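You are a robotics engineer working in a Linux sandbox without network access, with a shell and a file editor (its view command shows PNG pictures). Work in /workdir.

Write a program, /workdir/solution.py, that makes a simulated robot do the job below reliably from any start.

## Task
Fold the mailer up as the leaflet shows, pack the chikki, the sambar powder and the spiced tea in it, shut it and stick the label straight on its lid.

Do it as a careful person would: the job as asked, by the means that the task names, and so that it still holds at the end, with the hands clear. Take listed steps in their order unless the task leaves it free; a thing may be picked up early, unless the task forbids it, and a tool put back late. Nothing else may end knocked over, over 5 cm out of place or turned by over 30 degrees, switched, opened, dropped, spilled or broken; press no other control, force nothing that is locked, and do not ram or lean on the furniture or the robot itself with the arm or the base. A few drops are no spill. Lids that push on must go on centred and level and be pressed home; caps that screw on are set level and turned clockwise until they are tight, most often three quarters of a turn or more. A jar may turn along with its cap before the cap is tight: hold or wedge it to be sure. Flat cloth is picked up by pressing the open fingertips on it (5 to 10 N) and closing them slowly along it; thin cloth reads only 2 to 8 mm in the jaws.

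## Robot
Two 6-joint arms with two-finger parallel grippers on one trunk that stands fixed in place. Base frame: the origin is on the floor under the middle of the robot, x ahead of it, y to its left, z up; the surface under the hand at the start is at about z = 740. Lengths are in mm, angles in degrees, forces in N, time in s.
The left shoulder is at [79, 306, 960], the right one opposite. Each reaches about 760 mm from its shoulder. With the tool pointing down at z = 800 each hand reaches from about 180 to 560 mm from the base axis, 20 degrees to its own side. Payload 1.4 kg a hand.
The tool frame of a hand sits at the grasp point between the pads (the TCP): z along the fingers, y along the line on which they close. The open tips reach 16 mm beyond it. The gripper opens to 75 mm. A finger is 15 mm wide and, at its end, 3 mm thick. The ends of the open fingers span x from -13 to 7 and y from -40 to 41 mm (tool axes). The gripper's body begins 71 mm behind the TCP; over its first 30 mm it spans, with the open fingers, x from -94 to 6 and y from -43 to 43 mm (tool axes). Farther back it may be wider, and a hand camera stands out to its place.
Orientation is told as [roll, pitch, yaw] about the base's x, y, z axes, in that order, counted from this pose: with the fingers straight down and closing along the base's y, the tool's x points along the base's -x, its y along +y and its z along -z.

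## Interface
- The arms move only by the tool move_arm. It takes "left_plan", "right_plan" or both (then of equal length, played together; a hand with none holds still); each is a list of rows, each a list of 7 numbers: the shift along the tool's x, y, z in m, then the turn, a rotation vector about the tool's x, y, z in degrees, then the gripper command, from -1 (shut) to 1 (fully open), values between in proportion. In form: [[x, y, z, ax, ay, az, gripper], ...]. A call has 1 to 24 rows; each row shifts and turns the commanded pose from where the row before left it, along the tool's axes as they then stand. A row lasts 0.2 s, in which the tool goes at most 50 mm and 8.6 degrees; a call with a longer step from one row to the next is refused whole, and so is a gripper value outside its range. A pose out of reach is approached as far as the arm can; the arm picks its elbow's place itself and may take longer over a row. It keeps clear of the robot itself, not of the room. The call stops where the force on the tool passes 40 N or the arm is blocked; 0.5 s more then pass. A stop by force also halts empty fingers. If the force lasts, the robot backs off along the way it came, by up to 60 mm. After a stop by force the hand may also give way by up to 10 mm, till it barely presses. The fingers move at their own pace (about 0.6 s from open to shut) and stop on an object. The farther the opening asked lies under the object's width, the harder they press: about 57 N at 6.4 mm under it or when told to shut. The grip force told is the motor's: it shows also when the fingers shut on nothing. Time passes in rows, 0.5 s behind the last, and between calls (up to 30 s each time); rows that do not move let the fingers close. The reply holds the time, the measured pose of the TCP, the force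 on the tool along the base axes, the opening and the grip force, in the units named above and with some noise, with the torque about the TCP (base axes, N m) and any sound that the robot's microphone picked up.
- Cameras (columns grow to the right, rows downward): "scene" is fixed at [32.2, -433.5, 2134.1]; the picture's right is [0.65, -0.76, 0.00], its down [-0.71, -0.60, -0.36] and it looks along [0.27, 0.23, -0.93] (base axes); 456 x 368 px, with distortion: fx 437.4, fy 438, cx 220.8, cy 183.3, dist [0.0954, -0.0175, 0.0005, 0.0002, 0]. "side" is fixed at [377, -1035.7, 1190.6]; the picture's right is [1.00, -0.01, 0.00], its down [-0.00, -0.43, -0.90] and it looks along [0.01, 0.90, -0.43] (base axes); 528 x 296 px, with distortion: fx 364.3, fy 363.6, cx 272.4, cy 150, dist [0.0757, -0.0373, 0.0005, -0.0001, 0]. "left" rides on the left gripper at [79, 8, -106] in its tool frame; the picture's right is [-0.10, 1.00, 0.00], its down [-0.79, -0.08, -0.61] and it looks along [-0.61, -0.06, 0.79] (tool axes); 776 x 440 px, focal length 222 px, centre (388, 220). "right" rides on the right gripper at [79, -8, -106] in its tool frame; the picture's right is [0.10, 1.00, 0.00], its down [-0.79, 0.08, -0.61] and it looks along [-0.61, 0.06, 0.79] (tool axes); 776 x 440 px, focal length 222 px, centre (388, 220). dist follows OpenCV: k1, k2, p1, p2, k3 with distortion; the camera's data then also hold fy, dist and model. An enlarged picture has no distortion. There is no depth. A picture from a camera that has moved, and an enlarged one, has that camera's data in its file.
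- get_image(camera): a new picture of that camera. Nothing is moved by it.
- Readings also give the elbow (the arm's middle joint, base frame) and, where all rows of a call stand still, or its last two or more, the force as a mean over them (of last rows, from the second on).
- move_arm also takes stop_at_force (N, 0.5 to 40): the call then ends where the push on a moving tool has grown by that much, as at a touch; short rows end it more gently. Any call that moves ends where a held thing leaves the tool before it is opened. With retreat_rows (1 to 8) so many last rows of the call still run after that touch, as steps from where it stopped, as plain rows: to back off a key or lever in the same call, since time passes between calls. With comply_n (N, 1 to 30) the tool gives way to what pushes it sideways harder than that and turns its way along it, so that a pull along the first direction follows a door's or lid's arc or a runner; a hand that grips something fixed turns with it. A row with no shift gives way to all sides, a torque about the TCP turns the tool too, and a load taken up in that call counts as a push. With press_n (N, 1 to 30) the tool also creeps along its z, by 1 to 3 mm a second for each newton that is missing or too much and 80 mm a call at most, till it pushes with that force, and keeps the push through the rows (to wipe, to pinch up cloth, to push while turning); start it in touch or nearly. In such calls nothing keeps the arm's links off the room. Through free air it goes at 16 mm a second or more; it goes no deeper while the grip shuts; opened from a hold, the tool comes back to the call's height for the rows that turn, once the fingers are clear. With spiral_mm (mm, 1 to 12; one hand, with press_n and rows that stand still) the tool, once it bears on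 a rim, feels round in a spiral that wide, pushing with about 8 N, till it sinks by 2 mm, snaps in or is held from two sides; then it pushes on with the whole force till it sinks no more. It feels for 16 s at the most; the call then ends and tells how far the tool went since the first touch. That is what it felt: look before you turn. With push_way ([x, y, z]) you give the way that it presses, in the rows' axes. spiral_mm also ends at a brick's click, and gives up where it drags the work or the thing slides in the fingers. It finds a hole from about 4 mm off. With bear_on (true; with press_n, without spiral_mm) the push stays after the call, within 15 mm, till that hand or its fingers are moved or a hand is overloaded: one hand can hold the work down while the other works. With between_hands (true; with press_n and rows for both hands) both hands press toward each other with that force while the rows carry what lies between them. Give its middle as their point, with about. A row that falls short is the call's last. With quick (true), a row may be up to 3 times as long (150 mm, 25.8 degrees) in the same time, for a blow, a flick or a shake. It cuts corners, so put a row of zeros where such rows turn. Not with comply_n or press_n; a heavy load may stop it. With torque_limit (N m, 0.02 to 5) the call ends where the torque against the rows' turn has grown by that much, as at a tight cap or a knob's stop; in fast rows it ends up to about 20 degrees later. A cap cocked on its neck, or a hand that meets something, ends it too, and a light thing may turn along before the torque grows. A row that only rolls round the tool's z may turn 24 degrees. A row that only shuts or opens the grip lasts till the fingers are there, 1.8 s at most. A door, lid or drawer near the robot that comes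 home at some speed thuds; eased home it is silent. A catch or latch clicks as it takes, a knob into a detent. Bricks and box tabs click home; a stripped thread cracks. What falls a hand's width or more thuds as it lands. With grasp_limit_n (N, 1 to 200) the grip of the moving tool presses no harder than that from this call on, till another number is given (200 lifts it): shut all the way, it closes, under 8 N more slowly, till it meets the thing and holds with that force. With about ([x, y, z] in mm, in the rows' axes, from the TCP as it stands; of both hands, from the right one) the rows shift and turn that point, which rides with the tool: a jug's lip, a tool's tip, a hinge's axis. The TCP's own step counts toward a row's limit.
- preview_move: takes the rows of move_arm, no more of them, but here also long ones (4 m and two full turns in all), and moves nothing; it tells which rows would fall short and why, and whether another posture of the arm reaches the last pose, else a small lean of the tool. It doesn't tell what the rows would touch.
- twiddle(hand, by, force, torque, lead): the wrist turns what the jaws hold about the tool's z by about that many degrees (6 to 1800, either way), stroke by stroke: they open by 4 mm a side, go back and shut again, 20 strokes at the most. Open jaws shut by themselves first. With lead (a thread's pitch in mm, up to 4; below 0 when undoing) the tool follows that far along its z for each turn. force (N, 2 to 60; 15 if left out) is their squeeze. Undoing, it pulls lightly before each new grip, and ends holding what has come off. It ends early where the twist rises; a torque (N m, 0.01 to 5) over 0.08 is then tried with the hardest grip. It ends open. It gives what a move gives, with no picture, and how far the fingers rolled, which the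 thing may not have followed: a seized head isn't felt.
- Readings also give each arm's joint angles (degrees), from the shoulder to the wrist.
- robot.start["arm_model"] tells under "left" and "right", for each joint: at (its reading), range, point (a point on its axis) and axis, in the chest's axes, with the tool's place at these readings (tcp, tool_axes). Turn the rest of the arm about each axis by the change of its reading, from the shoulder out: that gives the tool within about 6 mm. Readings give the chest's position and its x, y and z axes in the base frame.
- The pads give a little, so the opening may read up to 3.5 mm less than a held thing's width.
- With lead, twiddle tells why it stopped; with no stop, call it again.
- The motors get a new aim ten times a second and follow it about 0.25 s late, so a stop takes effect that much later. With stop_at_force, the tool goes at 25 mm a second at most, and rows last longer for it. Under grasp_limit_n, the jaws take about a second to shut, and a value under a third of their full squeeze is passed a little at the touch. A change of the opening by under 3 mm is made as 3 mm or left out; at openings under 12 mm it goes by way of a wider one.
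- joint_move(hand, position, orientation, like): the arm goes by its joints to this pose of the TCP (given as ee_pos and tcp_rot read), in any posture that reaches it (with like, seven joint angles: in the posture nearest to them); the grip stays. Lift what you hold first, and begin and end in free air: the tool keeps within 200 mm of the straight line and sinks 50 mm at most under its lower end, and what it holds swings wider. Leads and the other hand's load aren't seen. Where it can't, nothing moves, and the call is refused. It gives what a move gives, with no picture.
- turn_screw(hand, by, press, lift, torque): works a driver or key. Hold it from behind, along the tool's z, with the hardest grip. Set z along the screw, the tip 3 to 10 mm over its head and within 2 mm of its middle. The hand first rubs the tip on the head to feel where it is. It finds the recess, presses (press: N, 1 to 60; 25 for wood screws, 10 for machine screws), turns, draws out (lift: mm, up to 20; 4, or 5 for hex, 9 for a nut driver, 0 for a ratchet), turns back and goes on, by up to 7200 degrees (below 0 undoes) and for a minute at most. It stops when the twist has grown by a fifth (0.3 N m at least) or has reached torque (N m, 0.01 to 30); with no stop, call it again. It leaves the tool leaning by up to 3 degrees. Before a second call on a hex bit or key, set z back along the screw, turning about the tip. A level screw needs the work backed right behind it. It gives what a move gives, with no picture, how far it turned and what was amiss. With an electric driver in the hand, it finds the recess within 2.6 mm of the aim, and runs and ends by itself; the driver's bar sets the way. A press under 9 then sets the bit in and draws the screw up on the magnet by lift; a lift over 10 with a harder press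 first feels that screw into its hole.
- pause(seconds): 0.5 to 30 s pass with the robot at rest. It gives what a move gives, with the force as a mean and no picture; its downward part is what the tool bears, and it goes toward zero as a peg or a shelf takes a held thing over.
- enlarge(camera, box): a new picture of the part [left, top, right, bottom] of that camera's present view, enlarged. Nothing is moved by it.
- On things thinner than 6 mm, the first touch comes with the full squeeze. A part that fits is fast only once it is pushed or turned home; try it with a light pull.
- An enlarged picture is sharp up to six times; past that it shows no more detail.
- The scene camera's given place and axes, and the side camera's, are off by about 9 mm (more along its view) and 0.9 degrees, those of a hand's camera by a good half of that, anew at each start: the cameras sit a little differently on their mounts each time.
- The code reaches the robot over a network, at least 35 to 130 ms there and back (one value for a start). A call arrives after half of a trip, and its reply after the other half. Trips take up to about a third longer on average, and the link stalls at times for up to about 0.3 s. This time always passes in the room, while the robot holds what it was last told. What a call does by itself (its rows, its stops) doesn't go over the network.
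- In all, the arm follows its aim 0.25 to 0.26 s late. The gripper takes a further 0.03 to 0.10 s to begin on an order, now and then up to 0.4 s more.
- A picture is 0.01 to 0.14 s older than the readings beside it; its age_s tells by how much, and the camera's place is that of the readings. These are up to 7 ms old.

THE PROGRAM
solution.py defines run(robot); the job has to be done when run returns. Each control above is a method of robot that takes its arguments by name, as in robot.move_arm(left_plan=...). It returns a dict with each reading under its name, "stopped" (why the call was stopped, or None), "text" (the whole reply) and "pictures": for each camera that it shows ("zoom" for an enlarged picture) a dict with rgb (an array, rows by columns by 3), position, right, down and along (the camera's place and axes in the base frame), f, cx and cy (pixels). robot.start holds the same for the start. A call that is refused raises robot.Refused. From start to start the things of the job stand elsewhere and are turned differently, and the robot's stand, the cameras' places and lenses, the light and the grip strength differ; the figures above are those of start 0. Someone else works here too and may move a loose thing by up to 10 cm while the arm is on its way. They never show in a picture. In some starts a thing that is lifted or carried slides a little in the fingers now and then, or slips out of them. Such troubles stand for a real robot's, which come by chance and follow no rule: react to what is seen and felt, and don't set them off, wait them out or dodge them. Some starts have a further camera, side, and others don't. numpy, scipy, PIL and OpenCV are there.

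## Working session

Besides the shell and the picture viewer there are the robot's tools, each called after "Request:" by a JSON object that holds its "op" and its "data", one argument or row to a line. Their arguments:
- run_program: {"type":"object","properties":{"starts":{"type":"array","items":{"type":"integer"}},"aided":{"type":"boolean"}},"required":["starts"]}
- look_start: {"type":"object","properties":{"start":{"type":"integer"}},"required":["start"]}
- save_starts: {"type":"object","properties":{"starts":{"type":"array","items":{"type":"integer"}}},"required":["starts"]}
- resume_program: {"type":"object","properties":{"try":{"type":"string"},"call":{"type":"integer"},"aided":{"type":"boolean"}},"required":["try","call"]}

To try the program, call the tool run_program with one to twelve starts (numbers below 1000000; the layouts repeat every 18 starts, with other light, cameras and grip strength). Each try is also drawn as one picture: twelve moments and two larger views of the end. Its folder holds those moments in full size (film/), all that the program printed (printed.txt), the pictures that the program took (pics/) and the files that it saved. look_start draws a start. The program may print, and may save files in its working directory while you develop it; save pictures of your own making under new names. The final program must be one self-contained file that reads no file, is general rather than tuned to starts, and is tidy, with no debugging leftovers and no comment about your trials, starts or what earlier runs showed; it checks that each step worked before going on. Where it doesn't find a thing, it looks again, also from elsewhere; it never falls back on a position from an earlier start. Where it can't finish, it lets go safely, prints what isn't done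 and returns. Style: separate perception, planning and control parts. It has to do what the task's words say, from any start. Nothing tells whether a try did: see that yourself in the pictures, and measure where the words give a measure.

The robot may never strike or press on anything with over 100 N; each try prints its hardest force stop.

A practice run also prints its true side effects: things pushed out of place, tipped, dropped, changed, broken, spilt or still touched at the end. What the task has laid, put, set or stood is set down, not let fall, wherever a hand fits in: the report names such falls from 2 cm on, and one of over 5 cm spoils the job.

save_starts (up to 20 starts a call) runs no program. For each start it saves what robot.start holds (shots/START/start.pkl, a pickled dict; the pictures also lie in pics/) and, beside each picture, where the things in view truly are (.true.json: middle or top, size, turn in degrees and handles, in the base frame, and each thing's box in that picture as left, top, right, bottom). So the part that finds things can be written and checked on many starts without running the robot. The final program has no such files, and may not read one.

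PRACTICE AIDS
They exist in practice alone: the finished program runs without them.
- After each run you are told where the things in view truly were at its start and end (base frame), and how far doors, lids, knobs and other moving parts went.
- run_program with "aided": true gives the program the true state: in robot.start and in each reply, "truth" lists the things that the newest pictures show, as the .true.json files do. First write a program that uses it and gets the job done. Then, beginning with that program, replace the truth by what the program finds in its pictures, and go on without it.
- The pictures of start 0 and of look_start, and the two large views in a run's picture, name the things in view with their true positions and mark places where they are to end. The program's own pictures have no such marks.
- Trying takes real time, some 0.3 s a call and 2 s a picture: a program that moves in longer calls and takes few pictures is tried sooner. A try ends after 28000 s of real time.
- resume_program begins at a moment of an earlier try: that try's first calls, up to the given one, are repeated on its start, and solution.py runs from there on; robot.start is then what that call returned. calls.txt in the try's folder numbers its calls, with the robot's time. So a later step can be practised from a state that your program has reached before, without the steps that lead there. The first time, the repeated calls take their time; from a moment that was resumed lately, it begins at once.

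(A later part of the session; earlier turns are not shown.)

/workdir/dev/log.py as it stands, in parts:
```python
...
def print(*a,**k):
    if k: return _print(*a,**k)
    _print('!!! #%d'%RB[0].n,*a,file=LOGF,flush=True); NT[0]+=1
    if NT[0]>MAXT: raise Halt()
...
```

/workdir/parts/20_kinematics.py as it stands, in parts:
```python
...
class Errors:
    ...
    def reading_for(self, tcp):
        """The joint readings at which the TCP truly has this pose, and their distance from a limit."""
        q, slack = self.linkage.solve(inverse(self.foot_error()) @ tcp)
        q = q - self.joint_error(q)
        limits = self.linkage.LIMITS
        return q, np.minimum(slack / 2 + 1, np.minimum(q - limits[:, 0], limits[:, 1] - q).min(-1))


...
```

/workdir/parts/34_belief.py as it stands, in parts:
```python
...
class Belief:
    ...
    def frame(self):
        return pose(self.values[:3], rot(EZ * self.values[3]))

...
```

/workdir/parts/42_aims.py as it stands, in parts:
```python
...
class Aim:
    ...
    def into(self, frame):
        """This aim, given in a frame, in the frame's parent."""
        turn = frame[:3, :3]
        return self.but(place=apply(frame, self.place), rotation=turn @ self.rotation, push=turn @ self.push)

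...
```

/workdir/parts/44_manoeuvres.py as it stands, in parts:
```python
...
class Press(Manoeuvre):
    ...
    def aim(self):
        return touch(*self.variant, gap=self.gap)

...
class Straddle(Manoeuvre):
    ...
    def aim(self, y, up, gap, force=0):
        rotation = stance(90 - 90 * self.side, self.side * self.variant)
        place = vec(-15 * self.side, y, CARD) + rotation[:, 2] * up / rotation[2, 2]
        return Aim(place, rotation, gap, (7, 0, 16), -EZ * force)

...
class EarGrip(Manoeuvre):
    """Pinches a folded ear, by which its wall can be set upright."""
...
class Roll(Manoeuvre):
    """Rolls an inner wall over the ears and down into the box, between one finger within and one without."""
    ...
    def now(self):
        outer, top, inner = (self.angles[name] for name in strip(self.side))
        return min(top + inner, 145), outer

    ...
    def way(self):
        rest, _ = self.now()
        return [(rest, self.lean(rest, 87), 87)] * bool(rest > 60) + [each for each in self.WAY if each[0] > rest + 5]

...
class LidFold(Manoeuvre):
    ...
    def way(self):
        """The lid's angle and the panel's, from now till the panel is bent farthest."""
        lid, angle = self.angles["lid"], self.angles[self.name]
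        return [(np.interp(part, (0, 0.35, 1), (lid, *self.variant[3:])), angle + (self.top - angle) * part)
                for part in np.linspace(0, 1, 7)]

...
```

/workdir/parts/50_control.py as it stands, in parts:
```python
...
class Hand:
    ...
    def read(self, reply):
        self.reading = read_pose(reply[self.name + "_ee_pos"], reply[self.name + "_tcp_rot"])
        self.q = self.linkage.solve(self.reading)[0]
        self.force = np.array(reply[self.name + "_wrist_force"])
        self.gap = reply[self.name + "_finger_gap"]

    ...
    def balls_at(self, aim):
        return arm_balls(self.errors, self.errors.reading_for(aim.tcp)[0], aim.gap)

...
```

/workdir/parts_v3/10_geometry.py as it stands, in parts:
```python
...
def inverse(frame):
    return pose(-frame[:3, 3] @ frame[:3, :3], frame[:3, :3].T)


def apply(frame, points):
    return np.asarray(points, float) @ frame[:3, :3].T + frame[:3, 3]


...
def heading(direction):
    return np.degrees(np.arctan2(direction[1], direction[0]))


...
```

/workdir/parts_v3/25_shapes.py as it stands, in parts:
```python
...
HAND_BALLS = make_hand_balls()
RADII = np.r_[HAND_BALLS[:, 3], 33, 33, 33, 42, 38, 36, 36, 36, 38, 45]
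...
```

```bash
cd /workdir; cat > dev/op.sh <<'E'
#!/bin/bash
# op.sh run start opname k : log lines of the k-th such op
awk -v op=$3 -v k=${4:-1} '/^==/{ if (on && $0 ~ /^== /) exit; if ($5==op){c++; if(c==k) on=1} } on{print}' runs/$1_start$2/log.txt | grep -v "TEXT stopped" | sed 's/the commanded pose is now.*//; s/(the readings are.*//; s/  */ /g; s/\[ /[/g; s/ \]/]/g' | cut -c1-${W:-190}
E
chmod +x dev/op.sh; for s in 0 2 3 4 7 8 15 16 9; do echo "--- $s"; dev/op.sh 086 $s roll_side 1 | grep '==\|go R\|!!!' | sed 's/trim \[[^]]*\]//' | tail -n +5 | head -8; done; sed -n 195,230p dev/ops.py; cat parts/50_control.py parts/15_mailer.py
```

```text
--- 0
 #265 go R [55.1 -8. 87.3] e [3.7 -0.7 -1.]  F [3.4 -4.7 3.1] g59.8 i+=42 t+=27
 #266 go R [50.8 -8. 70.9] e [-1.9 -0.9 1.4]  F [2.3 -3.8 1.5] g60.0 t+=47
 #267 go R [52.3 -8. 54.2] e [1.4 -0.6 -0.5]  F [0.6 0.9 3.2] g49.0 i+=47 t+=65
 #268 go R [58.1 -8. 39.1] e [0.2 -1.2 -1.6]  F [0.9 -1.7 2.4] g42.2 i+=64 t+=68
 #269 go R [68.4 -8. 27.3] e [-0.6 -1.9 -0.2]  F [3.3 -6. 4.6] g32.2 i+=79 t+=71
 #270 go R [94.8 -8. 28.] e [1.9 0.1 -0.9]  F [0.1 0.1 1.6] g8.8 i+=111 t+=69
 #271 go R [94.8 -8. 14.] e [2.1 -1.2 8.7]  F [1.7 -2.3 28.6] g8.8 
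 #273 go R [94.8 -15. 98.7] e [-1.6 1.3 3.3]  F [0.4 1.2 -1.7] g30.8 fe+=84 i+=66 t+=38 o+=51
--- 2
 #342 go R [55.1 -8. 87.3] e [4.1 -2. -2.1]  F [3.8 -1.1 2.2] g59.8 i+=39 t+=31 be-=72
 #343 go R [50.8 -8. 70.9] e [-2.3 -1.2 1.4]  F [2. -2.2 2.4] g59.8 t+=50
 #344 go R [52.3 -8. 54.2] e [0.8 -0.8 -2.]  F [3.4 -4.1 3.6] g48.8 i+=44 t+=69
 #345 go R [58.1 -8. 39.1] e [0.2 0.2 0.4]  F [0.9 -1.6 1.7] g42.2 i+=54 t+=76
 #346 go R [68.4 -8. 27.3] e [-0.6 -0. 0.5]  F [1.5 -0.3 3.3] g32.3 i+=64 t+=85
 #347 go R [94.8 -8. 28.] e [-2.7 1.7 -0.4]  F [-0.6 1.2 0.] g19.8 i+=78 t+=88
!!! #347 rolling a side wall: the wall isn't between the fingers
 #348 go R [94.8 -14.1 102.7] e [-3.6 3.4 1.1]  F [1.1 -0.1 -2.] g41.6 i+=41 t+=48 fe+=85 o+=51
--- 3
 #254 go R [55.1 -8. 87.3] e [3.9 0.3 -2.2]  F [3.4 -2. 2.1] g59.7 t+=28 i+=42
 #255 go R [50.8 -8. 70.9] e [-3.4 0.3 1.5]  F [1.4 -1.5 1.6] g59.7 t+=48 i+=40
 #256 go R [52.3 -8. 54.2] e [1.5 0.2 -0.6]  F [1. -3.4 3.1] g48.8 t+=67 i+=44
 #257 go R [58.1 -8. 39.1] e [0.7 -0.7 -1.2]  F [-0.1 -0.6 2.6] g41.7 t+=84 i+=47
 #258 go R [68.4 -8. 27.3] e [-0.2 -1.6 1.]  F [0.5 -1.2 4.1] g32.4 t+=90 i+=58
 #259 go R [94.8 -8. 28.] e [-2.9 -1.1 -0.5]  F [-0.7 -0.5 0.6] g20.3 i+=73
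!!! #259 rolling a side wall: the wall isn't between the fingers
 #260 go R [94.8 -14.1 102.7] e [-2.8 1.4 4.4]  F [-1.6 5.2 -0.2] g42.1 fe+=85 o+=51 t+=51 i+=37
--- 4
 #275 go R [55.1 -8. 87.3] e [3.8 1.7 -1.3]  F [1.2 3.5 1.2] g59.8 i+=42 t+=29
 #276 go R [50.8 -8. 70.9] e [-3.1 1.1 2.9]  F [3.6 -0.7 3.7] g59.8 fe+=94 t+=46
 #277 go R [52.3 -8. 54.2] e [-1.4 0.8 3.9]  F [2.5 -1.1 3.8] g48.8 i+=51 fe+=96 t+=56
 #278 go R [58.1 -8. 39.1] e [-0.9 1.2 4.1]  F [0.1 0.7 4.7] g41.8 i+=76 t+=52
 #279 go R [68.4 -8. 27.3] e [-2.9 0.9 8.3]  F [3.3 -1.9 9.] g32.6 i+=100 fe+=93 t+=43
 #280 go R [94.8 -8. 28.] e [-8.9 2.7 6.3]  F [-1.2 0.2 5.7] g29.5 i+=107 t+=41
!!! #280 rolling a side wall: the wall isn't between the fingers
 #281 go R [94.8 -26.1 100.6] e [-2.2 1.9 -5.9]  F [-2.2 2. -1.] g51.3 i+=60 fe+=85 t+=26 o+=51
--- 7
 #344 go R [55.1 -8. 87.3] e [5. -2.1 -2.5]  F [3.1 -0.9 1.1] g60.4 t+=28 i+=42
 #345 go R [50.8 -8. 70.9] e [0.4 -1.4 1.8]  F [3.4 -3.6 2.7] g60.4 fe+=92 t+=46
 #346 go R [52.3 -8. 54.2] e [10.5 4.9 4.]  F [8. -5.1 6.9] g49.8 fe+=88 o+=84 t+=58 i+=54
 #347 go R [58.1 -8. 39.1] e [12.7 13.2 10.4]  F [6.3 -1.9 9.5] g42.9 o+=86 t+=41 be-=64 i+=88
 #348 go R [68.4 -8. 27.3] e [8.7 18.6 19.]  F [7.1 -4.2 13.5] g32.7 o+=88 t+=31 be-=62 i+=108
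 #349 go R [94.8 -8. 28.] e [3.3 21.2 4.5]  F [2.8 0.2 8.5] g31.9 fe+=90 o+=90 t+=42 i+=120
!!! #349 rolling a side wall: the wall isn't between the fingers
 #350 go R [94.8 -14.1 102.7] e [-1.9 2.6 -16.7]  F [3.1 -4. -0.9] g54.0 fe+=84 o+=51 t+=28 i+=67
--- 8
 #246 go R [55.1 -8. 87.3] e [3.5 -0.5 -1.4]  F [3.8 -0.2 2.8] g60.1 t+=28 i+=41
 #247 go R [50.8 -8. 70.9] e [-0.2 0.8 3.2]  F [3.2 -0.5 3.4] g60.3 t+=45
 #248 go R [52.3 -8. 54.2] e [11.7 4.8 2.8]  F [5.2 -1. 5.5] g50.2 fe+=88 t+=64 i+=53 o+=81
 #249 go R [58.1 -8. 39.1] e [13.9 16.6 8.5]  F [7.7 -2.5 6.9] g42.1 t+=38 i+=96 o+=85 be-=67
 #251 go R [68.4 -8. 27.3] e [8.4 17.2 -4.8]  F [0.1 0.5 -0.1] g30.7 fe+=90 t+=55 i+=102 o+=90 be-=64
 #252 go R [68.4 -8. 27.3] e [4.9 5.7 -7.8]  F [-0.3 4.8 -0.5] g30.7 be-=66
 #253 go R [94.8 -8. 28.] e [1.8 -8. -7.3]  F [-0.6 0.7 -1.3] g9.1 t+=60 i+=120 be-=70
 #254 go R [94.8 -8. 14.] e [1. -8.9 -4.8]  F [0.4 -0.7 13.6] g9.1 
--- 15
 #314 go R [55.1 -8. 87.3] e [4.4 -0.3 -2.1]  F [2.7 -2.1 1.7] g60.1 t+=28 i+=42
 #315 go R [50.8 -8. 70.9] e [-0.8 -0.5 1.3]  F [3.1 -4.8 3.] g60.7 t+=47
 #316 go R [52.3 -8. 54.2] e [11.9 3.8 1.3]  F [6.9 -5.2 6.3] g49.8 fe+=88 o+=82 t+=60 i+=60
 #318 go R [58.1 -8. 39.1] e [16.3 21.2 4.5]  F [0.1 0.1 0.4] g40.3 o+=86 t+=50 i+=90 be-=66
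 #319 go R [58.1 -8. 39.1] e [7.9 2.8 -7.6]  F [2.2 0. 3.2] g40.6 o+=88 t+=53
 #320 go R [68.4 -8. 27.3] e [5.9 -2.2 -4.5]  F [1.5 -0.9 1.9] g30.7 fe+=90 o+=90 t+=58 i+=97
 #321 go R [94.8 -8. 28.] e [3.3 -8.8 -2.8]  F [-0.6 0. -1.5] g8.9 t+=61 i+=118 be-=70
 #322 go R [94.8 -8. 14.] e [5.6 -9.5 -9.6]  F [0.7 -0.6 18.] g9.2 t+=64 i+=116
--- 16
 #348 go R [55.1 -8. 87.3] e [4.3 -0.3 -2.9]  F [3.9 -0.2 2.2] g59.8 i+=42 t+=29
 #349 go R [50.8 -8. 70.9] e [0.2 -0.3 0.7]  F [2.9 0.4 3.] g59.9 t+=47
 #350 go R [52.3 -8. 54.2] e [10.1 1.3 1.]  F [8.5 -4.1 5.3] g49.7 fe+=88 i+=59 t+=59 o+=83
 #352 go R [58.1 -8. 39.1] e [14.9 4.2 0.2]  F [1.5 -0.7 0.9] g40.9 i+=93 t+=53 o+=88
 #353 go R [58.1 -8. 39.1] e [15. 3.5 -1.8]  F [3.5 2.3 5.5] g40.7 i+=96
 #354 go R [68.4 -8. 27.3] e [12.7 4.5 7.6]  F [6.3 -2.9 8.8] g35.1 be-=85 i+=104 t+=55
 #355 go R [94.8 -8. 28.] e [3.5 4.9 7.6]  F [0.7 -0.2 6.] g35.3 
!!! #355 rolling a side wall: the wall isn't between the fingers
--- 9
 #458 go R [55.1 -8. 87.3] e [4.2 -0.6 -1.8]  F [0.5 4.1 1.6] g60.0 t+=27 i+=44 be+=90
 #459 go R [50.8 -8. 70.9] e [0.3 -0.5 1.2]  F [3.4 -2.1 2.7] g60.0 t+=44
 #460 go R [52.3 -8. 54.2] e [11.9 4.1 2.3]  F [3.5 -0.5 6.1] g50.2 o+=82 fe+=88 t+=53 i+=64
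 #462 go R [58.1 -8. 39.1] e [9.3 12.9 -3.3]  F [1.1 0.5 0.8] g41.8 be-=64 o+=87 t+=47 i+=91
 #463 go R [58.1 -8. 39.1] e [5.7 3.5 -4.7]  F [0.7 1.5 1.8] g41.8 be-=66
 #464 go R [68.4 -8. 27.3] e [3.5 0.3 -3.3]  F [-2.4 2.3 2.] g31.9 o+=90 fe+=90 t+=52 i+=101
 #465 go R [94.8 -8. 28.] e [2.3 -5.3 -3.8]  F [0.3 -0.9 -1.2] g9.5 be-=69 t+=57 i+=122
 #466 go R [94.8 -8. 14.] e [2.8 -7.4 -11.5]  F [0.2 -1.3 17.3] g9.1 t+=60 i+=119
    swing(h,scoop(pitch,255,40),keep=True); look(h,'scoop'); T=Track(h); T(scoop(pitch,245,10)); T(scoop(pitch,242,2),gain=0.6)
    T(scoop(pitch,228,1),scoop(pitch,218,2).but(push=(-s*1,0,0)),step=6,gain=0)
    a=grip(way[0],pitch); T(*[scoop(pitch,218,2).toward(a,t) for t in (.25,.5,.75,1,1,1)],gain=0,tag='shut')
    for a,b in zip(way,way[1:]):
        T(*[grip({k:a[k]+(b[k]-a[k])*t for k in a},pitch) for t in (.25,.5,.75,1)],gain=0.5,step=20)
    wait(3); show(h); end=strip(s,52,16,14)
    T(*[grip({k:b[k]+(end[k]-b[k])*t for k in a},pitch) for t in (.25,.5,.75,1)],gain=0,step=20)
    go(h,*[grip(end,pitch,25)]*3,grip(end,pitch,25,45),ok=True); expect({k:(v,7) for k,v in end.items()}); moved(2,1); look(h,'raised')
def roll_aim(s,alpha,lean,pitch,outer=90,d=42,gap=None,y0=-8,off=0):
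    """the inner finger's tip on the inner wall at absolute angle alpha, the outer finger at the outer wall"""
    ang=strip(s,outer,alpha-outer); Fr=placed(('inner',s),ang); tip=apply(Fr,(s*(168.1+d),y0,-off)); Rt=side_tool(s,lean,pitch); k=-np.sign(Rt[0,1]*s)
    if gap is None:
        top=apply(placed(('outer',s),ang),(s*161.2,y0,0)); across=-k*Rt[:,1]
        gap=np.clip(max((top-tip)@across,(s*99.7-tip[0])/across[0])+np.interp(alpha,(170,200),(10,0)),0,70)
    back=np.interp(alpha,(150,210),(3.5,0))
    return Aim(tip,Rt,gap,(0,k*(gap/2+back),16))
def roll_side(h,s):
    nm=('inner',s); names=[nm,('outer',s),('top',s)]; o0=ANG['outer',s]; a0=sum(ANG[k] for k in names)
    path=[(a0,38,o0,60),(110,35,70,60),(135,32,80,60),(160,27,87,60),(180,22,87,None),(200,14,87,None),(220,6,88,None),(240,0,89,None),(255,0,90,None),(270,0,90,None)]
    def opts(pitch): return [(roll_aim(s,a,l,pitch,o,gap=g),strip(s,o,a-o),names+[('front ear',s),('back ear',s)]*(a>170),80) for a,l,o,g in path]
    pitch=best_of(h,{p:opts(p) for p in range(-10,25,5)},'roll')
    first=lambda off:roll_aim(s,sum(ANG[k] for k in names),38,pitch,ANG['outer',s],gap=60,off=off,d=46)
    swing(h,first(25),keep=True); look(h,'roll'); T=Track(h); T(first(12))
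    for a,l,o,g in path[1:]:
        x=roll_aim(s,a,l,pitch,o,gap=g,d=46); ang=strip(s,o,a-o); n=placed(nm,ang)[:3,2]; f=n*moment((a-o)/2,112)/46
        x=x.but(push=f*(np.interp(a,(180,220),(1,0)),1,1)-EX*s*np.interp(a,(135,180,220),(0,1.5,0))-EZ*np.interp(a,(180,240),(0,3)))
        T(x,gain=0.5 if a<200 else vec(0,0,0.5),tag=a if a>170 else None,step=10,ok=True); sound()
        if a in(240,): zoom('side',(s*60,0,40),50)
    T(*[x.but(gap=0,place=apply(x.tcp,(0,0,16)),on=(0,0,16))]*4,gain=0,tag='pinch',ok=True); sound(); zoom('side',(s*60,0,40),50); wait(2)
    x=here(h).but(push=(0,0,0)); go(h,*[x.but(gap=30)]*4,tag='open',ok=True); go(h,x.but(gap=30).moved(-x.rotation[:,2]*75),tag='up'); expect({k:(90,4) for k in names}); moved(2,1); look(h,'rolled')
def sound():
    for l in m.reply['text'].split('\n'):
        if 'click' in l or 'sound' in l.lower() or 'hear' in l: P('   SOUND',l[:200])
def ear_hold(h,name,sweep,N=14):
    w=PANELS[name].parent; o=other(h); swept=np.array([balls(o,a) for a in sweep]); w0=ANG[w]; th=min(ANG[name],86)
    if h.aim.push.any(): unhold(h); m.resync(h)
# ============================================================================
# Control: the arms
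# ============================================================================

def spaced(start, aims, step, turn):
    """The way through some aims, cut into rows of at most this step and turn."""
    rows = []
    for goal in aims:
        change = difference(start.tcp, goal.tcp)
        count = max(np.linalg.norm(change[:3]) / step, np.linalg.norm(change[3:]) / turn,
                    np.linalg.norm(goal.push - start.push) / 2.5, abs(goal.gap - start.gap) / max(step, 8), 0.1)
        count = int(np.ceil(count))
        rows += [start.toward(goal, (i + 1) / count) for i in range(count)]
        start = goal
    return rows


class Hand:
    """One arm: what it reads, what it was told, and where its fingers truly are."""

    FRICTION = vec(0.15, 0.4, 0.35, 0.2, 0.22, 0.15)  # how far each joint trails its command
    STIFFNESS = vec(80, 80, 80, 11, 11, 11) * 1000 * np.pi / 180  # N mm a degree

    def __init__(self, name, start):
        self.name, self.sign = name, 1 if name == "left" else -1
        self.linkage = Linkage(start["arm_model"][name], np.array(start["chest position"]))
        self.read(start)
        self.errors = Errors(self.linkage, inverse(self.reading) @ camera_pose(start["pictures"][name]))
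        self.restart(self.gap)
        self.trim = np.zeros(3)  # added to its aims, against what it was found to miss them by
        self.hold = self.load = None  # how it holds the mailer; points of what it carries, in the tool's frame

    def read(self, reply):
        self.reading = read_pose(reply[self.name + "_ee_pos"], reply[self.name + "_tcp_rot"])
        self.q = self.linkage.solve(self.reading)[0]
        self.force = np.array(reply[self.name + "_wrist_force"])
        self.gap = reply[self.name + "_finger_gap"]

    def restart(self, gap):
        """Takes the measured pose as the commanded one."""
        tcp = self.tcp
        self.aim = Aim(tcp[:3, 3], tcp[:3, :3], gap, (0, 0, 0))
        self.command, self.aim_q, self.lead, self.behind = self.reading, self.q, np.zeros(6), False

    def rebase(self):
        """Puts the aim where the standing command truly leads, after the errors have been estimated anew."""
        tcp = self.errors.true_tcp(self.aim_q)
        self.aim = self.aim.but(place=apply(tcp, self.aim.on), rotation=tcp[:3, :3])

    @property
    def tcp(self):
        return self.errors.true_tcp(self.q)

    def camera(self):
        return self.tcp @ self.errors.true_mount()

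    def balls(self):
        return arm_balls(self.errors, self.q, self.gap)

    def balls_at(self, aim):
        return arm_balls(self.errors, self.errors.reading_for(aim.tcp)[0], aim.gap)

    def margin(self, aim):
        return self.errors.reading_for(aim.tcp)[1]

    def row(self, aim):
        """The row that reaches an aim: each joint leads by its friction and by its share of the push."""
        q = self.linkage.within_range(self.errors.reading_for(aim.tcp)[0], aim.on)
        self.lead = np.clip(self.lead + 3 * (q - self.aim_q), -self.FRICTION, self.FRICTION)
        _, points, axes = self.linkage.chain(q)
        strain = np.cross(axes, aim.place - points) @ aim.push / self.STIFFNESS
        limits = self.linkage.LIMITS
        command = self.linkage.forward(np.clip(q + self.lead + strain, limits[:, 0] + 0.7, limits[:, 1] - 0.7))
        step = difference(self.command, command)
        excess = max(np.linalg.norm(step[:3]) / 49, np.linalg.norm(step[3:]) / 8.4, 1)
        step, self.behind = step / excess, excess > 1
        self.command, self.aim, self.aim_q = self.command @ nudge(step), aim, q
        return [*(step[:3] / 1000).tolist(), *step[3:].tolist(), float(np.clip(aim.gap / 37.5 - 1, -1, 1))]


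class Motion:
    """Moves the hands along ways given as aims in the base frame."""

    def __init__(self, robot):
        self.robot = robot
        self.left, self.right = Hand("left", robot.start), Hand("right", robot.start)
        self.hands = (self.left, self.right)
        self.reply, self.clicks = robot.start, 0

    def take(self, reply):
        for hand in self.hands:
            hand.read(reply)
        self.clicks += sum(line.count("click") for line in reply["text"].splitlines() if "heard" in line)
        self.reply = reply
        return reply

    def play(self, ways, **options):
        """Plays rows for one hand or both; tells why it stopped, if it did."""
        length = max(len(way) for way in ways.values())
        for start in range(0, length, 24):
            plans = {}
            for hand, way in ways.items():
                rows = (way + [way[-1]] * length)[start:min(length, start + 24)]
                plans[hand.name + "_plan"] = [hand.row(aim) for aim in rows]
            reply = self.take(self.robot.move_arm(**plans, **options))
            if reply["stopped"] or "now the measured one" in reply["text"]:
                self.start_over(self.hands if reply["stopped"] else ways, ways)
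                return reply["stopped"] or "a pose was out of reach"
        if any(hand.behind for hand in ways):
            return self.play({hand: [hand.aim] * 3 for hand in ways}, **options)
        return None

    def start_over(self, stopped, moving):
        """After a stop the commands are the measured poses; an idle hand that holds the mailer pushes again."""
        holding = {hand: hand.aim for hand in stopped if hand.hold is not None and hand not in moving}
        for hand in stopped:
            hand.restart(hand.aim.gap)
        if holding and not any(hand.hold for hand in moving):
            self.play({hand: spaced(hand.aim, [aim], 20, 5) for hand, aim in holding.items()})

    def go(self, hand, aims, step=35, turn=6, **options):
        return self.play({hand: spaced(hand.aim, aims, step, turn)}, **options)

    def travel(self, hand, postures, aim, **options):
        """Goes through these postures by the joints, so that the wrist never meets its stops, and ends at an aim."""
        frames = [hand.errors.true_tcp(q) for q in joint_way([hand.aim_q] + postures, 10)[:-1]]
        gaps = np.interp(np.linspace(0, 1, len(frames)), (0.3, 0.7), (hand.aim.gap, aim.gap))
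        way = [Aim(frame[:3, 3], frame[:3, :3], gap, (0, 0, 0)) for frame, gap in zip(frames, gaps)]
        return self.go(hand, way + [aim], 45, 8, **options)

    def resync(self, hand):
        """Where the robot has led a hand off its way, takes it to the commanded pose; it must be in free air."""
        off = difference(hand.reading, hand.command)
        if np.linalg.norm(off[:3]) > 9 or np.linalg.norm(off[3:]) > 4:
            try:
                self.take(self.robot.joint_move(hand=hand.name, position=hand.command[:3, 3].tolist(),
                                                orientation=[float(a) for a in told_angles(hand.command)]))
            except self.robot.Refused:
                hand.restart(hand.aim.gap)
                return "the arm doesn't get to its aim"
        return self.reply["stopped"]
# ============================================================================
# The mailer: x along its length, y toward the lid, z up from the table
# ============================================================================

CARD = 3.0
SIDES = (1, -1)


class Panel:
    """A panel of the flat blank: its parent, a point of its crease, the way out from there, and its outline."""

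    def __init__(self, parent, crease, out, outline):
        self.parent, self.crease, self.out = parent, vec(*crease, CARD / 2), vec(*out, 0)
        self.axis, self.outline = cross(self.out, EZ), np.array(outline, float)

    def bend(self, angle):
        return turned(self.crease, self.axis * angle)


def mirrored(half, axis):
    """An outline from one half of it."""
    flip = vec(-1, 1) if axis == 0 else vec(1, -1)
    return list(half) + [point * flip for point in np.array(half, float)[::-1]]


def make_panels():
    notch = [(11 * cosd(a), -121.3 + 11 * sind(a)) for a in (0, 36, 72)]
    corner = [(60.3 + 22 * cosd(a), 271.8 + 22 * sind(a)) for a in (0, 30, 60, 90)]
    ear = np.array([(94.8, 62), (146, 62), (150, 66), (150, 103.5), (125, 117.7), (94.8, 120)])
    wing = np.array([(87, 124), (103.5, 129.7), (114, 137), (125, 149.5), (135, 163), (140.8, 173.5), (140.8, 211.5),
                     (87, 230.5)])
    panels = {
        "base": Panel(None, (0, 59), (0, -1), mirrored([(98.2, -59), (98.2, 59)], 0)),
        "front": Panel("base", (0, -59), (0, -1), mirrored([(94.8, -59), (94.8, -121.3)] + notch, 0)),
        "back": Panel("base", (0, 59), (0, 1), mirrored([(94.8, 59), (94.8, 121.7)], 0)),
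        "lid": Panel("back", (0, 121.7), (0, 1), mirrored([(87, 121.7), (87, 236.6)], 0)),
        "flap": Panel("lid", (0, 236.6), (0, 1), mirrored([(82.3, 236.6)] + corner, 0)),
    }
    for s in SIDES:
        def strip(parent, half):
            return Panel(parent, (s * half[0][0], 0), (s, 0), mirrored([(s * x, y) for x, y in half], 1))

        panels["front ear", s] = Panel("front", (s * 94.8, -91), (s, 0), ear * (s, -1))
        panels["back ear", s] = Panel("back", (s * 94.8, 91), (s, 0), ear * (s, 1))
        panels["wing", s] = Panel("lid", (s * 87, 177), (s, 0), wing * (s, 1))
        panels["outer", s] = strip("base", [(98.2, 60.3), (161.2, 60.3)])
        panels["top", s] = strip(("outer", s), [(161.2, 56.4), (168.1, 56.4)])
        panels["inner", s] = strip(("top", s), [(168.1, 56.2), (229.5, 52.5), (229.5, 42), (232, 42), (232, 20),
                                                (229.5, 20)])
    return panels


PANELS = make_panels()
NAMES = list(PANELS)
SLOTS = [np.array([(89.3, 19), (94.5, 19), (94.5, 43), (89.3, 43)]) * (s, t) for s in SIDES for t in SIDES]


def placed(name, angles):
    """The pose that takes a panel from the flat blank to where these crease angles put it.

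    The base has an angle, too: the weight of the lid can tip it up about its back crease.
    """
    panel = PANELS[name]
    bend = panel.bend(angles.get(name, 0.0))
    return bend if panel.parent is None else placed(panel.parent, angles) @ bend


def all_placed(angles):
    frames = {None: np.eye(4)}
    for name, panel in PANELS.items():
        frames[name] = frames[panel.parent] @ panel.bend(angles.get(name, 0.0))
    return np.array([frames[name] for name in NAMES])


def hangs_on(name, other):
    return name is not None and (name == other or hangs_on(PANELS[name].parent, other))
```

```bash
cd /workdir; for s in 0 1 2 3 4 7 8 15 16 9; do echo "--- $s"; dev/op.sh 086 $s roll_side 1 | grep '==\|choose\|STOP\|TEXT' | head -6; done; cat dev/rep.py; cat parts/25_shapes.py parts/40_room.py; ls runs/086_start8 runs/086_start8/film; sed -n 246,253p runs/086_start8/calls.txt | cut -c1-300
```

```text
--- 0
== #252 t494 cpu49 roll_side R
 choose Roll R 1.30 5 
 choose EarGrip L 0.87 (30,-1) 
--- 1
== #231 t466 cpu57 roll_side R
 choose Roll R 1.30 5 
 choose EarGrip L 0.78 (30,-1) 
--- 2
== #329 t639 cpu88 roll_side R
 choose Roll R 1.30 5 
 choose EarGrip L 0.10 (25,-1) 1.6w- 0.4w- 0.1robot
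--- 3
== #241 t484 cpu54 roll_side R
 choose Roll R 1.30 5 
 choose EarGrip L 0.95 (30,-1) 
--- 4
== #262 t511 cpu52 roll_side R
 choose Roll R 1.24 15 
 choose EarGrip L 0.82 (35,-1) 
--- 7
== #329 t613 cpu78 roll_side R
 choose Roll R 1.30 5 
 choose EarGrip L 0.96 (35,-1) 
--- 8
== #233 t455 cpu54 roll_side R
 choose Roll R 1.30 5 
 choose EarGrip L 0.88 (30,-1) 
#250 STOP move_arm ['right_plan'] stopped in row 2 (right hand): the held thing left the tool; 
--- 15
== #301 t573 cpu71 roll_side R
 choose Roll R 1.30 5 
 choose EarGrip L 0.87 (30,-1) 
#317 STOP move_arm ['right_plan'] stopped in row 2 (right hand): the held thing left the tool; 
--- 16
== #335 t676 cpu85 roll_side R
 choose Roll R 0.96 0 
 choose EarGrip L 0.01 (15,-1) 0.8J4 0.0w- 0.1w-
#351 STOP move_arm ['right_plan'] stopped in row 2 (right hand): the held thing left the tool; 
--- 9
== #445 t872 cpu137 roll_side R
 choose Roll R 1.30 5 
 choose EarGrip L 0.34 (30,-1) 1.5w- 0.4w- 0.5w-
#461 STOP move_arm ['right_plan'] stopped in row 2 (right hand): the held thing left the tool; 
#462 STOP move_arm ['left_plan'] stopped in row 1 (right hand): the held thing left the tool; 
import sys,glob,json,pickle,os
from PIL import Image
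for f in sorted(glob.glob('/workdir/parts/*.py')): exec(compile(open(f).read(),f,'exec'))
np.set_printoptions(precision=2,suppress=True,linewidth=200)
def pic(f):
    d=json.load(open(f.replace('.png','.json'))); d['rgb']=np.array(Image.open(f).convert('RGB')); return d
class Rep:
    """restores the scene before a logged fit"""
    def __init__(s,run):
        s.D='/workdir/runs/%s/'%run; S=int(run.split('start')[1]); s.data=pickle.load(open(s.D+'data.pkl','rb'))
        s.start=dict(pickle.load(open('/workdir/shots/%d/start.pkl'%(S%18),'rb')))
        if os.path.exists(s.D+'start.pkl'): s.start=pickle.load(open(s.D+'start.pkl','rb'))
        calls=[l for l in open(s.D+'calls.txt') if l[:1].isdigit() or l.strip()[:1].isdigit()]
        s.imgs=[int(l.split()[0].strip('.:')) for l in calls if 'get_image' in l]
        s.files=[f for f in sorted(glob.glob(s.D+'pics/*.png'),key=lambda f:int(os.path.basename(f).split('_')[0])) if '/000_' not in f]
        s.crew=Crew(s)
    def get_image(s,camera): return {'pictures':{camera:pic(s.cur)}}
    def at(s,n,cam=None):
        d=[d for d in s.data if d['n']==n and cam in (None,d['cam'])][0]; c=s.crew; sc=c.scene; h=c.left if d['cam']=='left' else c.right
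        k=max(i for i,m in enumerate(s.imgs) if m<=n and d['cam'] in s.files[i]); s.cur=s.files[k]
        for x,p,q,g in zip(c.hands,d['postures'],d['q'],d['gaps']): x.errors.posture,x.q,x.gap=p,q,g
        sc.palettes={x:d['palettes'][x.name] for x in c.hands if x.name in d['palettes']}
        sc.belief.values[:]=d['values']; sh=sc.snap(h); sc.belief.values[:]=d['values']; sc.belief.covariance=np.float64(d['cov']); sc.publish(); sc.shot=sh; s.d=d
        return sh
# ============================================================================
# The room that a hand takes up, as balls in its tool frame
# ============================================================================

def make_hand_balls():
    """Rows of x, y, z, radius and the side (0 for the body) that a ball moves to as the jaws open."""
    balls = []
    for back in (2, 6, 11, 17, 24, 32, 41, 51, 62):
        radius = np.interp(back, (0, 20, 40, 55, 68), (3, 9, 15, 20, 25)) / 2
        heel = np.interp(back, (0, 20, 40, 55, 68), (-8, -23, -45, -68, -95))
        for x in np.linspace(7 - radius, heel + radius, 2 + int((7 - heel) / (2.2 * radius + 3))):
            balls += [(x, s * radius, 16 - back, radius, s) for s in SIDES]
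    balls += [(x, y, -73, 13, 0) for x in (-7, -32, -57, -82) for y in (-37, -12, 12, 37)]
    balls += [(-44, 0, z, 33, 0) for z in (-105, -135, -165, -195)]
    balls += [(x, 0, z, 11, 0) for x, z in ((0, -125), (20, -128), (40, -131), (62, -131))]
    return np.array(balls + [(88, 0, -118, 22, 0)], float)


HAND_BALLS = make_hand_balls()
RADII = np.r_[HAND_BALLS[:, 3], 33, 33, 33, 42, 38, 36, 36, 36, 38, 45]
STOUT = RADII > 4


def hand_balls(gap):
    return HAND_BALLS[:, :3] + np.outer(HAND_BALLS[:, 4], EY) * gap / 2


def arm_balls(errors, q, gap):
    """For one posture or many: the centres of balls (of RADII) that cover a hand, its wrist and its forearm."""
    tcp, points, axes = errors.linkage.chain(q + errors.joint_error(q))
    elbow, knuckle, wrist, above = points[..., 2, :], points[..., 3, :], points[..., 4, :], axes[..., 4, :]
    links = [wrist + above * 35, wrist + above * 65, (wrist + knuckle) / 2 + above * 45]
    links += [knuckle + (elbow - knuckle) * part for part in (0, 0.15, 0.3, 0.45, 0.6, 0.8, 1)]
    hand = hand_balls(gap) @ np.swapaxes(tcp[..., :3, :3], -1, -2) + tcp[..., None, :3, 3]
    return apply(errors.foot_error(), np.concatenate([hand, np.stack(links, -2)], -2))


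def arm_distance(points, balls):
    """How far points lie from an arm in one posture or several; the slim ends of its fingers are left out."""
    centres, flat = balls[..., STOUT, :].reshape(-1, 3), points.reshape(-1, 3)
    least = np.full(len(flat), np.inf, np.float32)
    x, y, z = np.float32(flat.T)
    for (a, b, c), radius in zip(np.float32(centres), itertools.cycle(np.float32(RADII[STOUT]))):
        np.minimum(least, np.sqrt((x - a) ** 2 + (y - b) ** 2 + (z - c) ** 2) - radius, out=least)
    return least.reshape(points.shape[:-1])


def arm_gap(a, b):
    return (arm_distance(a, b) - RADII).min()

# ============================================================================
# Planning: free room and routes through it
# ============================================================================

def outline_maps():
    """For each panel, how far each point of the flat blank's plane lies outside it."""
    coarse = BLANK.map[2::4, 2::4]
    return np.array([cv2.distanceTransform(np.pad(np.uint8(coarse != index), 60, constant_values=1), cv2.DIST_L2, 5)
                     for index in range(len(NAMES))])


OUTLINE_MAPS = outline_maps()


class Block:
    """An upright box that stands on the table."""

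    def __init__(self, frame, size):
        """frame: at the middle of its foot."""
        self.frame, self.size = frame, np.array(size, float)

    def distance(self, points):
        local = apply(inverse(self.frame), points) - EZ * self.size[2] / 2
        beyond = np.abs(local) - self.size / 2
        return np.linalg.norm(np.maximum(beyond, 0), axis=-1) + np.minimum(beyond.max(-1), 0)


ROBOT_BODY = [Block(pose((0, 0, 0)), (326, 830, 852)), Block(pose((0, 0, 0)), (90, 90, 2000))]


class Room:
    """What an arm must keep clear of."""

    def __init__(self, frame, angles, blocks=(), other_arm=None, touched=()):
        self.table, self.blocks, self.other_arm = frame[2, 3], list(blocks), other_arm
        self.frames, self.touched = frame @ all_placed(angles), touched

    def distances(self, points):
        """For each obstacle, how far the points lie from it."""
        found = {"table": points[..., 2] - self.table}
        for name, frame, outside in zip(NAMES, self.frames, OUTLINE_MAPS):
            flat = apply(inverse(frame), points)
            cell = (flat[..., :2] - BLANK.CORNER + 60).clip(0, vec(*outside.shape[::-1]) - 1).astype(int)
            found[name] = np.hypot(outside[cell[..., 1], cell[..., 0]], flat[..., 2] - CARD / 2) - CARD / 2
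        found["robot"] = np.minimum(*(block.distance(points) for block in ROBOT_BODY)) - 10
        found["robot"][..., -4:] = 1000
        for index, block in enumerate(self.blocks):
            found["thing", index] = block.distance(points)
        if self.other_arm is not None:
            found["other arm"] = arm_distance(points, self.other_arm) - 5
        return found

    def gap(self, balls):
        return min((distance - RADII).min() for name, distance in self.distances(balls).items()
                   if name not in self.touched)

    def eases(self, balls, working):
        """For each obstacle, the room left as a share of what is wanted, which grows away from the fingertips.

        So many mm of the fingers' ends may meet what is to be touched.
        """
        back = np.r_[16 - HAND_BALLS[:, 2], np.full(len(RADII) - len(HAND_BALLS), 200)]
        wanted = 6 + np.minimum(0.2 * back, 16)
        return {name: ((distance - RADII + 3) / wanted)[..., back > (working if name in self.touched else 0)].min(-1)
                for name, distance in self.distances(balls).items()}


def joint_way(postures, step):
    """The way through some postures, without the first, cut into steps."""
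    way = []
    for a, b in zip(postures, postures[1:]):
        count = 1 + int((np.abs(b - a) * (1.5, 1.5, 1.5, 1, 1, 0.7)).max() / step)
        way += [a + (b - a) * (i + 1) / count for i in range(count)]
    return way


def route(room, errors, start, goal, gap, load=None, wanted=22):
    """Postures that lead from one to another with room to spare, or with the most that was found; and that room."""
    def tightest(postures, floor):
        least = wanted
        way = joint_way(postures, 3.5)
        for index in np.argsort((np.arange(len(way)) * 0.618) % 1):
            balls = arm_balls(errors, way[index], gap)
            allowed = min(max(np.linalg.norm(balls - end, axis=1).mean(), 0) * 0.25 + spare
                          for end, spare in zip(ends, spares))
            least = min(least, room_at(way[index], balls) + max(wanted - allowed, 0))
            if least <= floor:
                break
        return least

    def room_at(q, balls):
        if load is None:
            return room.gap(balls)
        return min(room.gap(balls), *(far.min() - 5 for far in room.distances(apply(errors.true_tcp(q), load)).values()))

    def raised(q, back, up):
        tcp = errors.true_tcp(q)
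        posture, margin = errors.reading_for(shifted(tcp, EZ * up - tcp[:3, 2] * back))
        return posture if margin > 0 else q

    ends = [arm_balls(errors, q, gap) for q in (start, goal)]
    spares = [room_at(q, end) - 1 for q, end in zip((start, goal), ends)]
    chance, limits = np.random.default_rng(0), errors.linkage.LIMITS
    ways = [[]] + [[raised(start, a, b), raised(goal, a, b)] for a, b in
                   ((40, 0), (0, 40), (50, 50), (100, 0), (0, 110), (80, 110), (0, 200))]
    for _ in range(150):
        early, late = (raised(q, chance.uniform(0, 110), chance.uniform(0, 120)) for q in (start, goal))
        middle = (early + late) / 2 + chance.normal(size=6) * (20, 15, 15, 25, 25, 25)
        ways.append([early, middle.clip(limits[:, 0] + 5, limits[:, 1] - 5), late])
    best, most = [], -np.inf
    for way in ways:
        least = tightest([start] + way + [goal], most)
        if least > most:
            best, most = way, least
        if most >= wanted - 3:
            break
    return best + [goal], most
runs/086_start8:
calls.txt
ck_112.pkl
ck_124.pkl
ck_162.pkl
ck_178.pkl
ck_189.pkl
ck_204.pkl
ck_215.pkl
ck_23.pkl
ck_233.pkl
ck_257.pkl
ck_271.pkl
ck_34.pkl
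ck_38.pkl
ck_50.pkl
ck_61.pkl
ck_71.pkl
ck_81.pkl
ck_91.pkl
ck_ground.pkl
data.pkl
film
film.png
log.txt
look_0004_l.jpg
look_0004_r.jpg
look_0008_l.jpg
look_0008_r.jpg
look_0010_l.jpg
look_0012_l.jpg
look_0014_l.jpg
look_0017_r.jpg
look_0019_r.jpg
look_0022_r.jpg
look_0025_l.jpg
look_0033_l.jpg
look_0034_r.jpg
look_0040_l.jpg
look_0050_l.jpg
look_0053_l.jpg
look_0054_r.jpg
look_0060_l.jpg
look_0061_r.jpg
look_0063_r.jpg
look_0071_r.jpg
look_0073_l.jpg
look_0081_l.jpg
look_0083_r.jpg
look_0091_r.jpg
look_0096_r.jpg
look_0112_r.jpg
look_0116_l.jpg
look_0124_l.jpg
look_0126_r.jpg
look_0131_l.jpg
look_0136_r.jpg
look_0138_r.jpg
look_0141_r.jpg
look_0145_r.jpg
look_0147_r.jpg
look_0150_r.jpg
look_0154_r.jpg
look_0156_r.jpg
look_0158_r.jpg
look_0162_l.jpg
look_0169_r.jpg
look_0178_r.jpg
look_0180_r.jpg
look_0189_r.jpg
look_0195_l.jpg
look_0204_l.jpg
look_0206_l.jpg
look_0215_l.jpg
look_0221_r.jpg
look_0233_r.jpg
look_0236_l.jpg
look_0242_r.jpg
look_0257_r.jpg
look_0259_r.jpg
look_0270_l.jpg
look_0271_r.jpg
look_0273_l.jpg
look_0279_r.jpg
look_0290_r.jpg
pics
printed.txt
solution.py
start.pkl

runs/086_start8/film:
00_0s.png
01_27s.png
02_62s.png
03_88s.png
04_118s.png
05_151s.png
06_192s.png
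07_243s.png
08_301s.png
09_377s.png
10_473s.png
11_570s.png
246 475.1 s move_arm
247 476.0 s move_arm
248 477.0 s move_arm
249 477.9 s move_arm
250 479.4 s move_arm
251 481.1 s move_arm
252 482.1 s move_arm
253 485.3 s move_arm
```

```bash
cd /workdir; cat > dev/ck.py <<'E'
import sys,glob,json,pickle,os
for f in sorted(glob.glob('/workdir/parts/*.py')): exec(compile(open(f).read(),f,'exec'))
np.set_printoptions(precision=1,suppress=True,linewidth=200)
def load(f,ground=None):
    u=type('U',(pickle.Unpickler,),{'persistent_load':lambda s,i:{'robot':None,'none':None,'ground':ground}[i] if i[0]!='C' else globals()[i[1:]]})
    return u(open(f,'rb')).load()
def restore(run,n):
    c=load('/workdir/runs/%s/ck_%d.pkl'%(run,n),load('/workdir/runs/%s/ck_ground.pkl'%run)); b=c.scene.belief
    for eye,part in b.part.items(): eye.values=b.values[part[0]:part[-1]+1]
    return c
E
cat > /tmp/a.py <<'E'
exec(open('/workdir/dev/ck.py').read())
for S,n,rv,ev in ((0,252,5,30),(1,231,5,30),(2,329,5,25),(3,241,5,30),(4,262,15,35),(7,329,5,35),(8,233,5,30),(15,301,5,30),(16,335,0,15),(9,445,5,30)):
    c=restore('086_start%d'%S,n); r=Roll(c.right,c.angles); r.variant=rv; e=EarGrip(c.left,c.angles,('back ear',-1)); e.variant=(ev,-1)
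    a=e.aim(0,0,{'back':91}); lb=c.left.balls_at(a.into(c.frame))
    o=[]
    for w in r.way()[2:]:
        x=r.aim(*w).into(c.frame); rb=c.right.balls_at(x); q,m=c.right.errors.reading_for(x.tcp)
        d=np.linalg.norm(rb[:,None]-lb[None],axis=-1)-RADII[:,None]-RADII[None]; i,j=np.unravel_index(d.argmin(),d.shape)
        o.append('%.0f(%d,%d) m%.0f xmin%.0f'%(d.min(),i-len(HAND_BALLS),j-len(HAND_BALLS),m,(rb[:-4,0]-RADII[:-4]).min()))
    print(S,c.frame[:2,3],'%.0f'%heading(c.frame[:3,0]),*o,sep=' | ')
    if S in(0,8): print(q, c.left.errors.reading_for(a.into(c.frame).tcp)[0]); print(apply(inverse(c.frame),rb[-15:]).T); print(apply(inverse(c.frame),lb[-15:]).T)
E
python3 /tmp/a.py
```

```text
0 | [386.7 -33.4] | -90 | 116(-39,-13) m62 xmin258 | 107(-31,-13) m61 xmin258 | 101(-14,-13) m58 xmin258 | 92(-14,-13) m55 xmin258 | 90(-14,-13) m52 xmin258
[28.4 37.8 99.9 35.8 -3.5 29. ] [-37.5  27.7 118.3   1.8  13.8 -17.6]
[[  84.6   84.6   84.6   84.6   84.6   68.3   54.4   64.7   86.7  101.   115.3  129.6  143.9  163.   182.1]
 [ -20.3  -40.5  -60.7  -82.6 -107.4   50.8   77.3   57.    14.6  -12.9  -40.4  -68.   -95.5 -132.2 -168.9]
 [ 167.8  169.   170.3  168.3  153.1  215.4  217.7  253.1  286.5  308.2  329.8  351.5  373.1  402.   430.8]]
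[[-125.6 -130.8 -136.  -141.2 -145.6 -102.2  -86.3 -107.2 -141.5 -157.7 -173.9 -190.  -206.2 -227.7 -249.3]
 [ -50.8  -68.8  -86.8 -105.  -120.2  -10.1   10.8  -17.6  -63.4  -85.5 -107.5 -129.6 -151.6 -181.  -210.4]
 [ 157.9  150.4  142.8  131.6  107.2  232.6  247.   269.9  280.7  306.8  333.   359.1  385.3  420.2  455. ]]
1 | [385.8 -53.7] | -90 | 117(-39,-13) m60 xmin257 | 108(-31,-13) m60 xmin257 | 102(-14,-13) m58 xmin257 | 92(-14,-13) m55 xmin257 | 91(-14,-13) m53 xmin257
2 | [319.5  -8.5] | -83 | 114(-37,-13) m54 xmin208 | 104(-29,-13) m55 xmin206 | 98(-14,-13) m59 xmin204 | 87(1,1) m57 xmin202 | 74(1,1) m55 xmin201
3 | [351.4 -45.8] | -84 | 117(-39,-13) m58 xmin238 | 108(-31,-13) m58 xmin237 | 102(-14,-13) m59 xmin235 | 92(-14,-13) m57 xmin233 | 91(-14,-13) m56 xmin232
4 | [380.   86.3] | -85 | 123(-47,-13) m64 xmin241 | 113(-31,-13) m68 xmin240 | 107(-31,-13) m68 xmin239 | 96(-14,-13) m62 xmin238 | 88(1,-13) m57 xmin238
7 | [371.1  56.6] | -88 | 123(-41,-13) m62 xmin246 | 114(-31,-13) m60 xmin246 | 107(-18,-13) m54 xmin245 | 98(-18,-13) m48 xmin245 | 94(1,-13) m44 xmin244
8 | [358.9 -28.4] | -85 | 117(-39,-13) m60 xmin242 | 108(-31,-13) m61 xmin241 | 102(-14,-13) m58 xmin239 | 92(-14,-13) m56 xmin238 | 91(-14,-13) m54 xmin237
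[ 29.5  34.8 105.4  34.4  -0.6  22.7] [-38.5  22.4 127.5   1.2  10.1 -22.5]
[[  84.6   84.6   84.6   84.6   84.6   69.9   57.2   66.6   86.5   99.   111.5  124.   136.6  153.2  169.9]
 [ -20.3  -40.5  -60.7  -82.6 -107.4   51.6   78.7   57.8   14.4  -13.   -40.4  -67.8  -95.2 -131.8 -168.3]
 [ 167.8  169.   170.3  168.4  153.1  215.5  217.9  253.2  286.5  309.4  332.3  355.2  378.1  408.6  439.1]]
[[-128.  -133.6 -139.2 -144.8 -149.5 -101.2  -82.5 -106.7 -146.4 -164.3 -182.1 -199.9 -217.7 -241.5 -265.3]
 [ -50.1  -68.   -85.9 -104.  -119.1  -12.     7.   -18.2  -59.1  -77.8  -96.4 -115.1 -133.7 -158.6 -183.4]
 [ 157.9  150.3  142.7  131.5  107.1  232.   245.9  269.4  281.4  309.   336.7  364.4  392.1  429.   465.9]]
15 | [362.7  -4.2] | -87 | 117(-39,-13) m56 xmin242 | 108(-31,-13) m55 xmin241 | 102(-14,-13) m52 xmin240 | 92(-14,-13) m47 xmin239 | 90(1,1) m45 xmin239
16 | [288.8  80.5] | -88 | 108(-27,-13) m59 xmin176 | 98(-27,-13) m62 xmin175 | 80(1,1) m56 xmin174 | 56(1,1) m49 xmin174 | 45(1,1) m44 xmin174
9 | [335.5  70.8] | -85 | 117(-39,-13) m66 xmin218 | 108(-31,-13) m64 xmin217 | 102(-14,-13) m57 xmin215 | 92(-14,-13) m51 xmin214 | 85(1,-13) m47 xmin214
```

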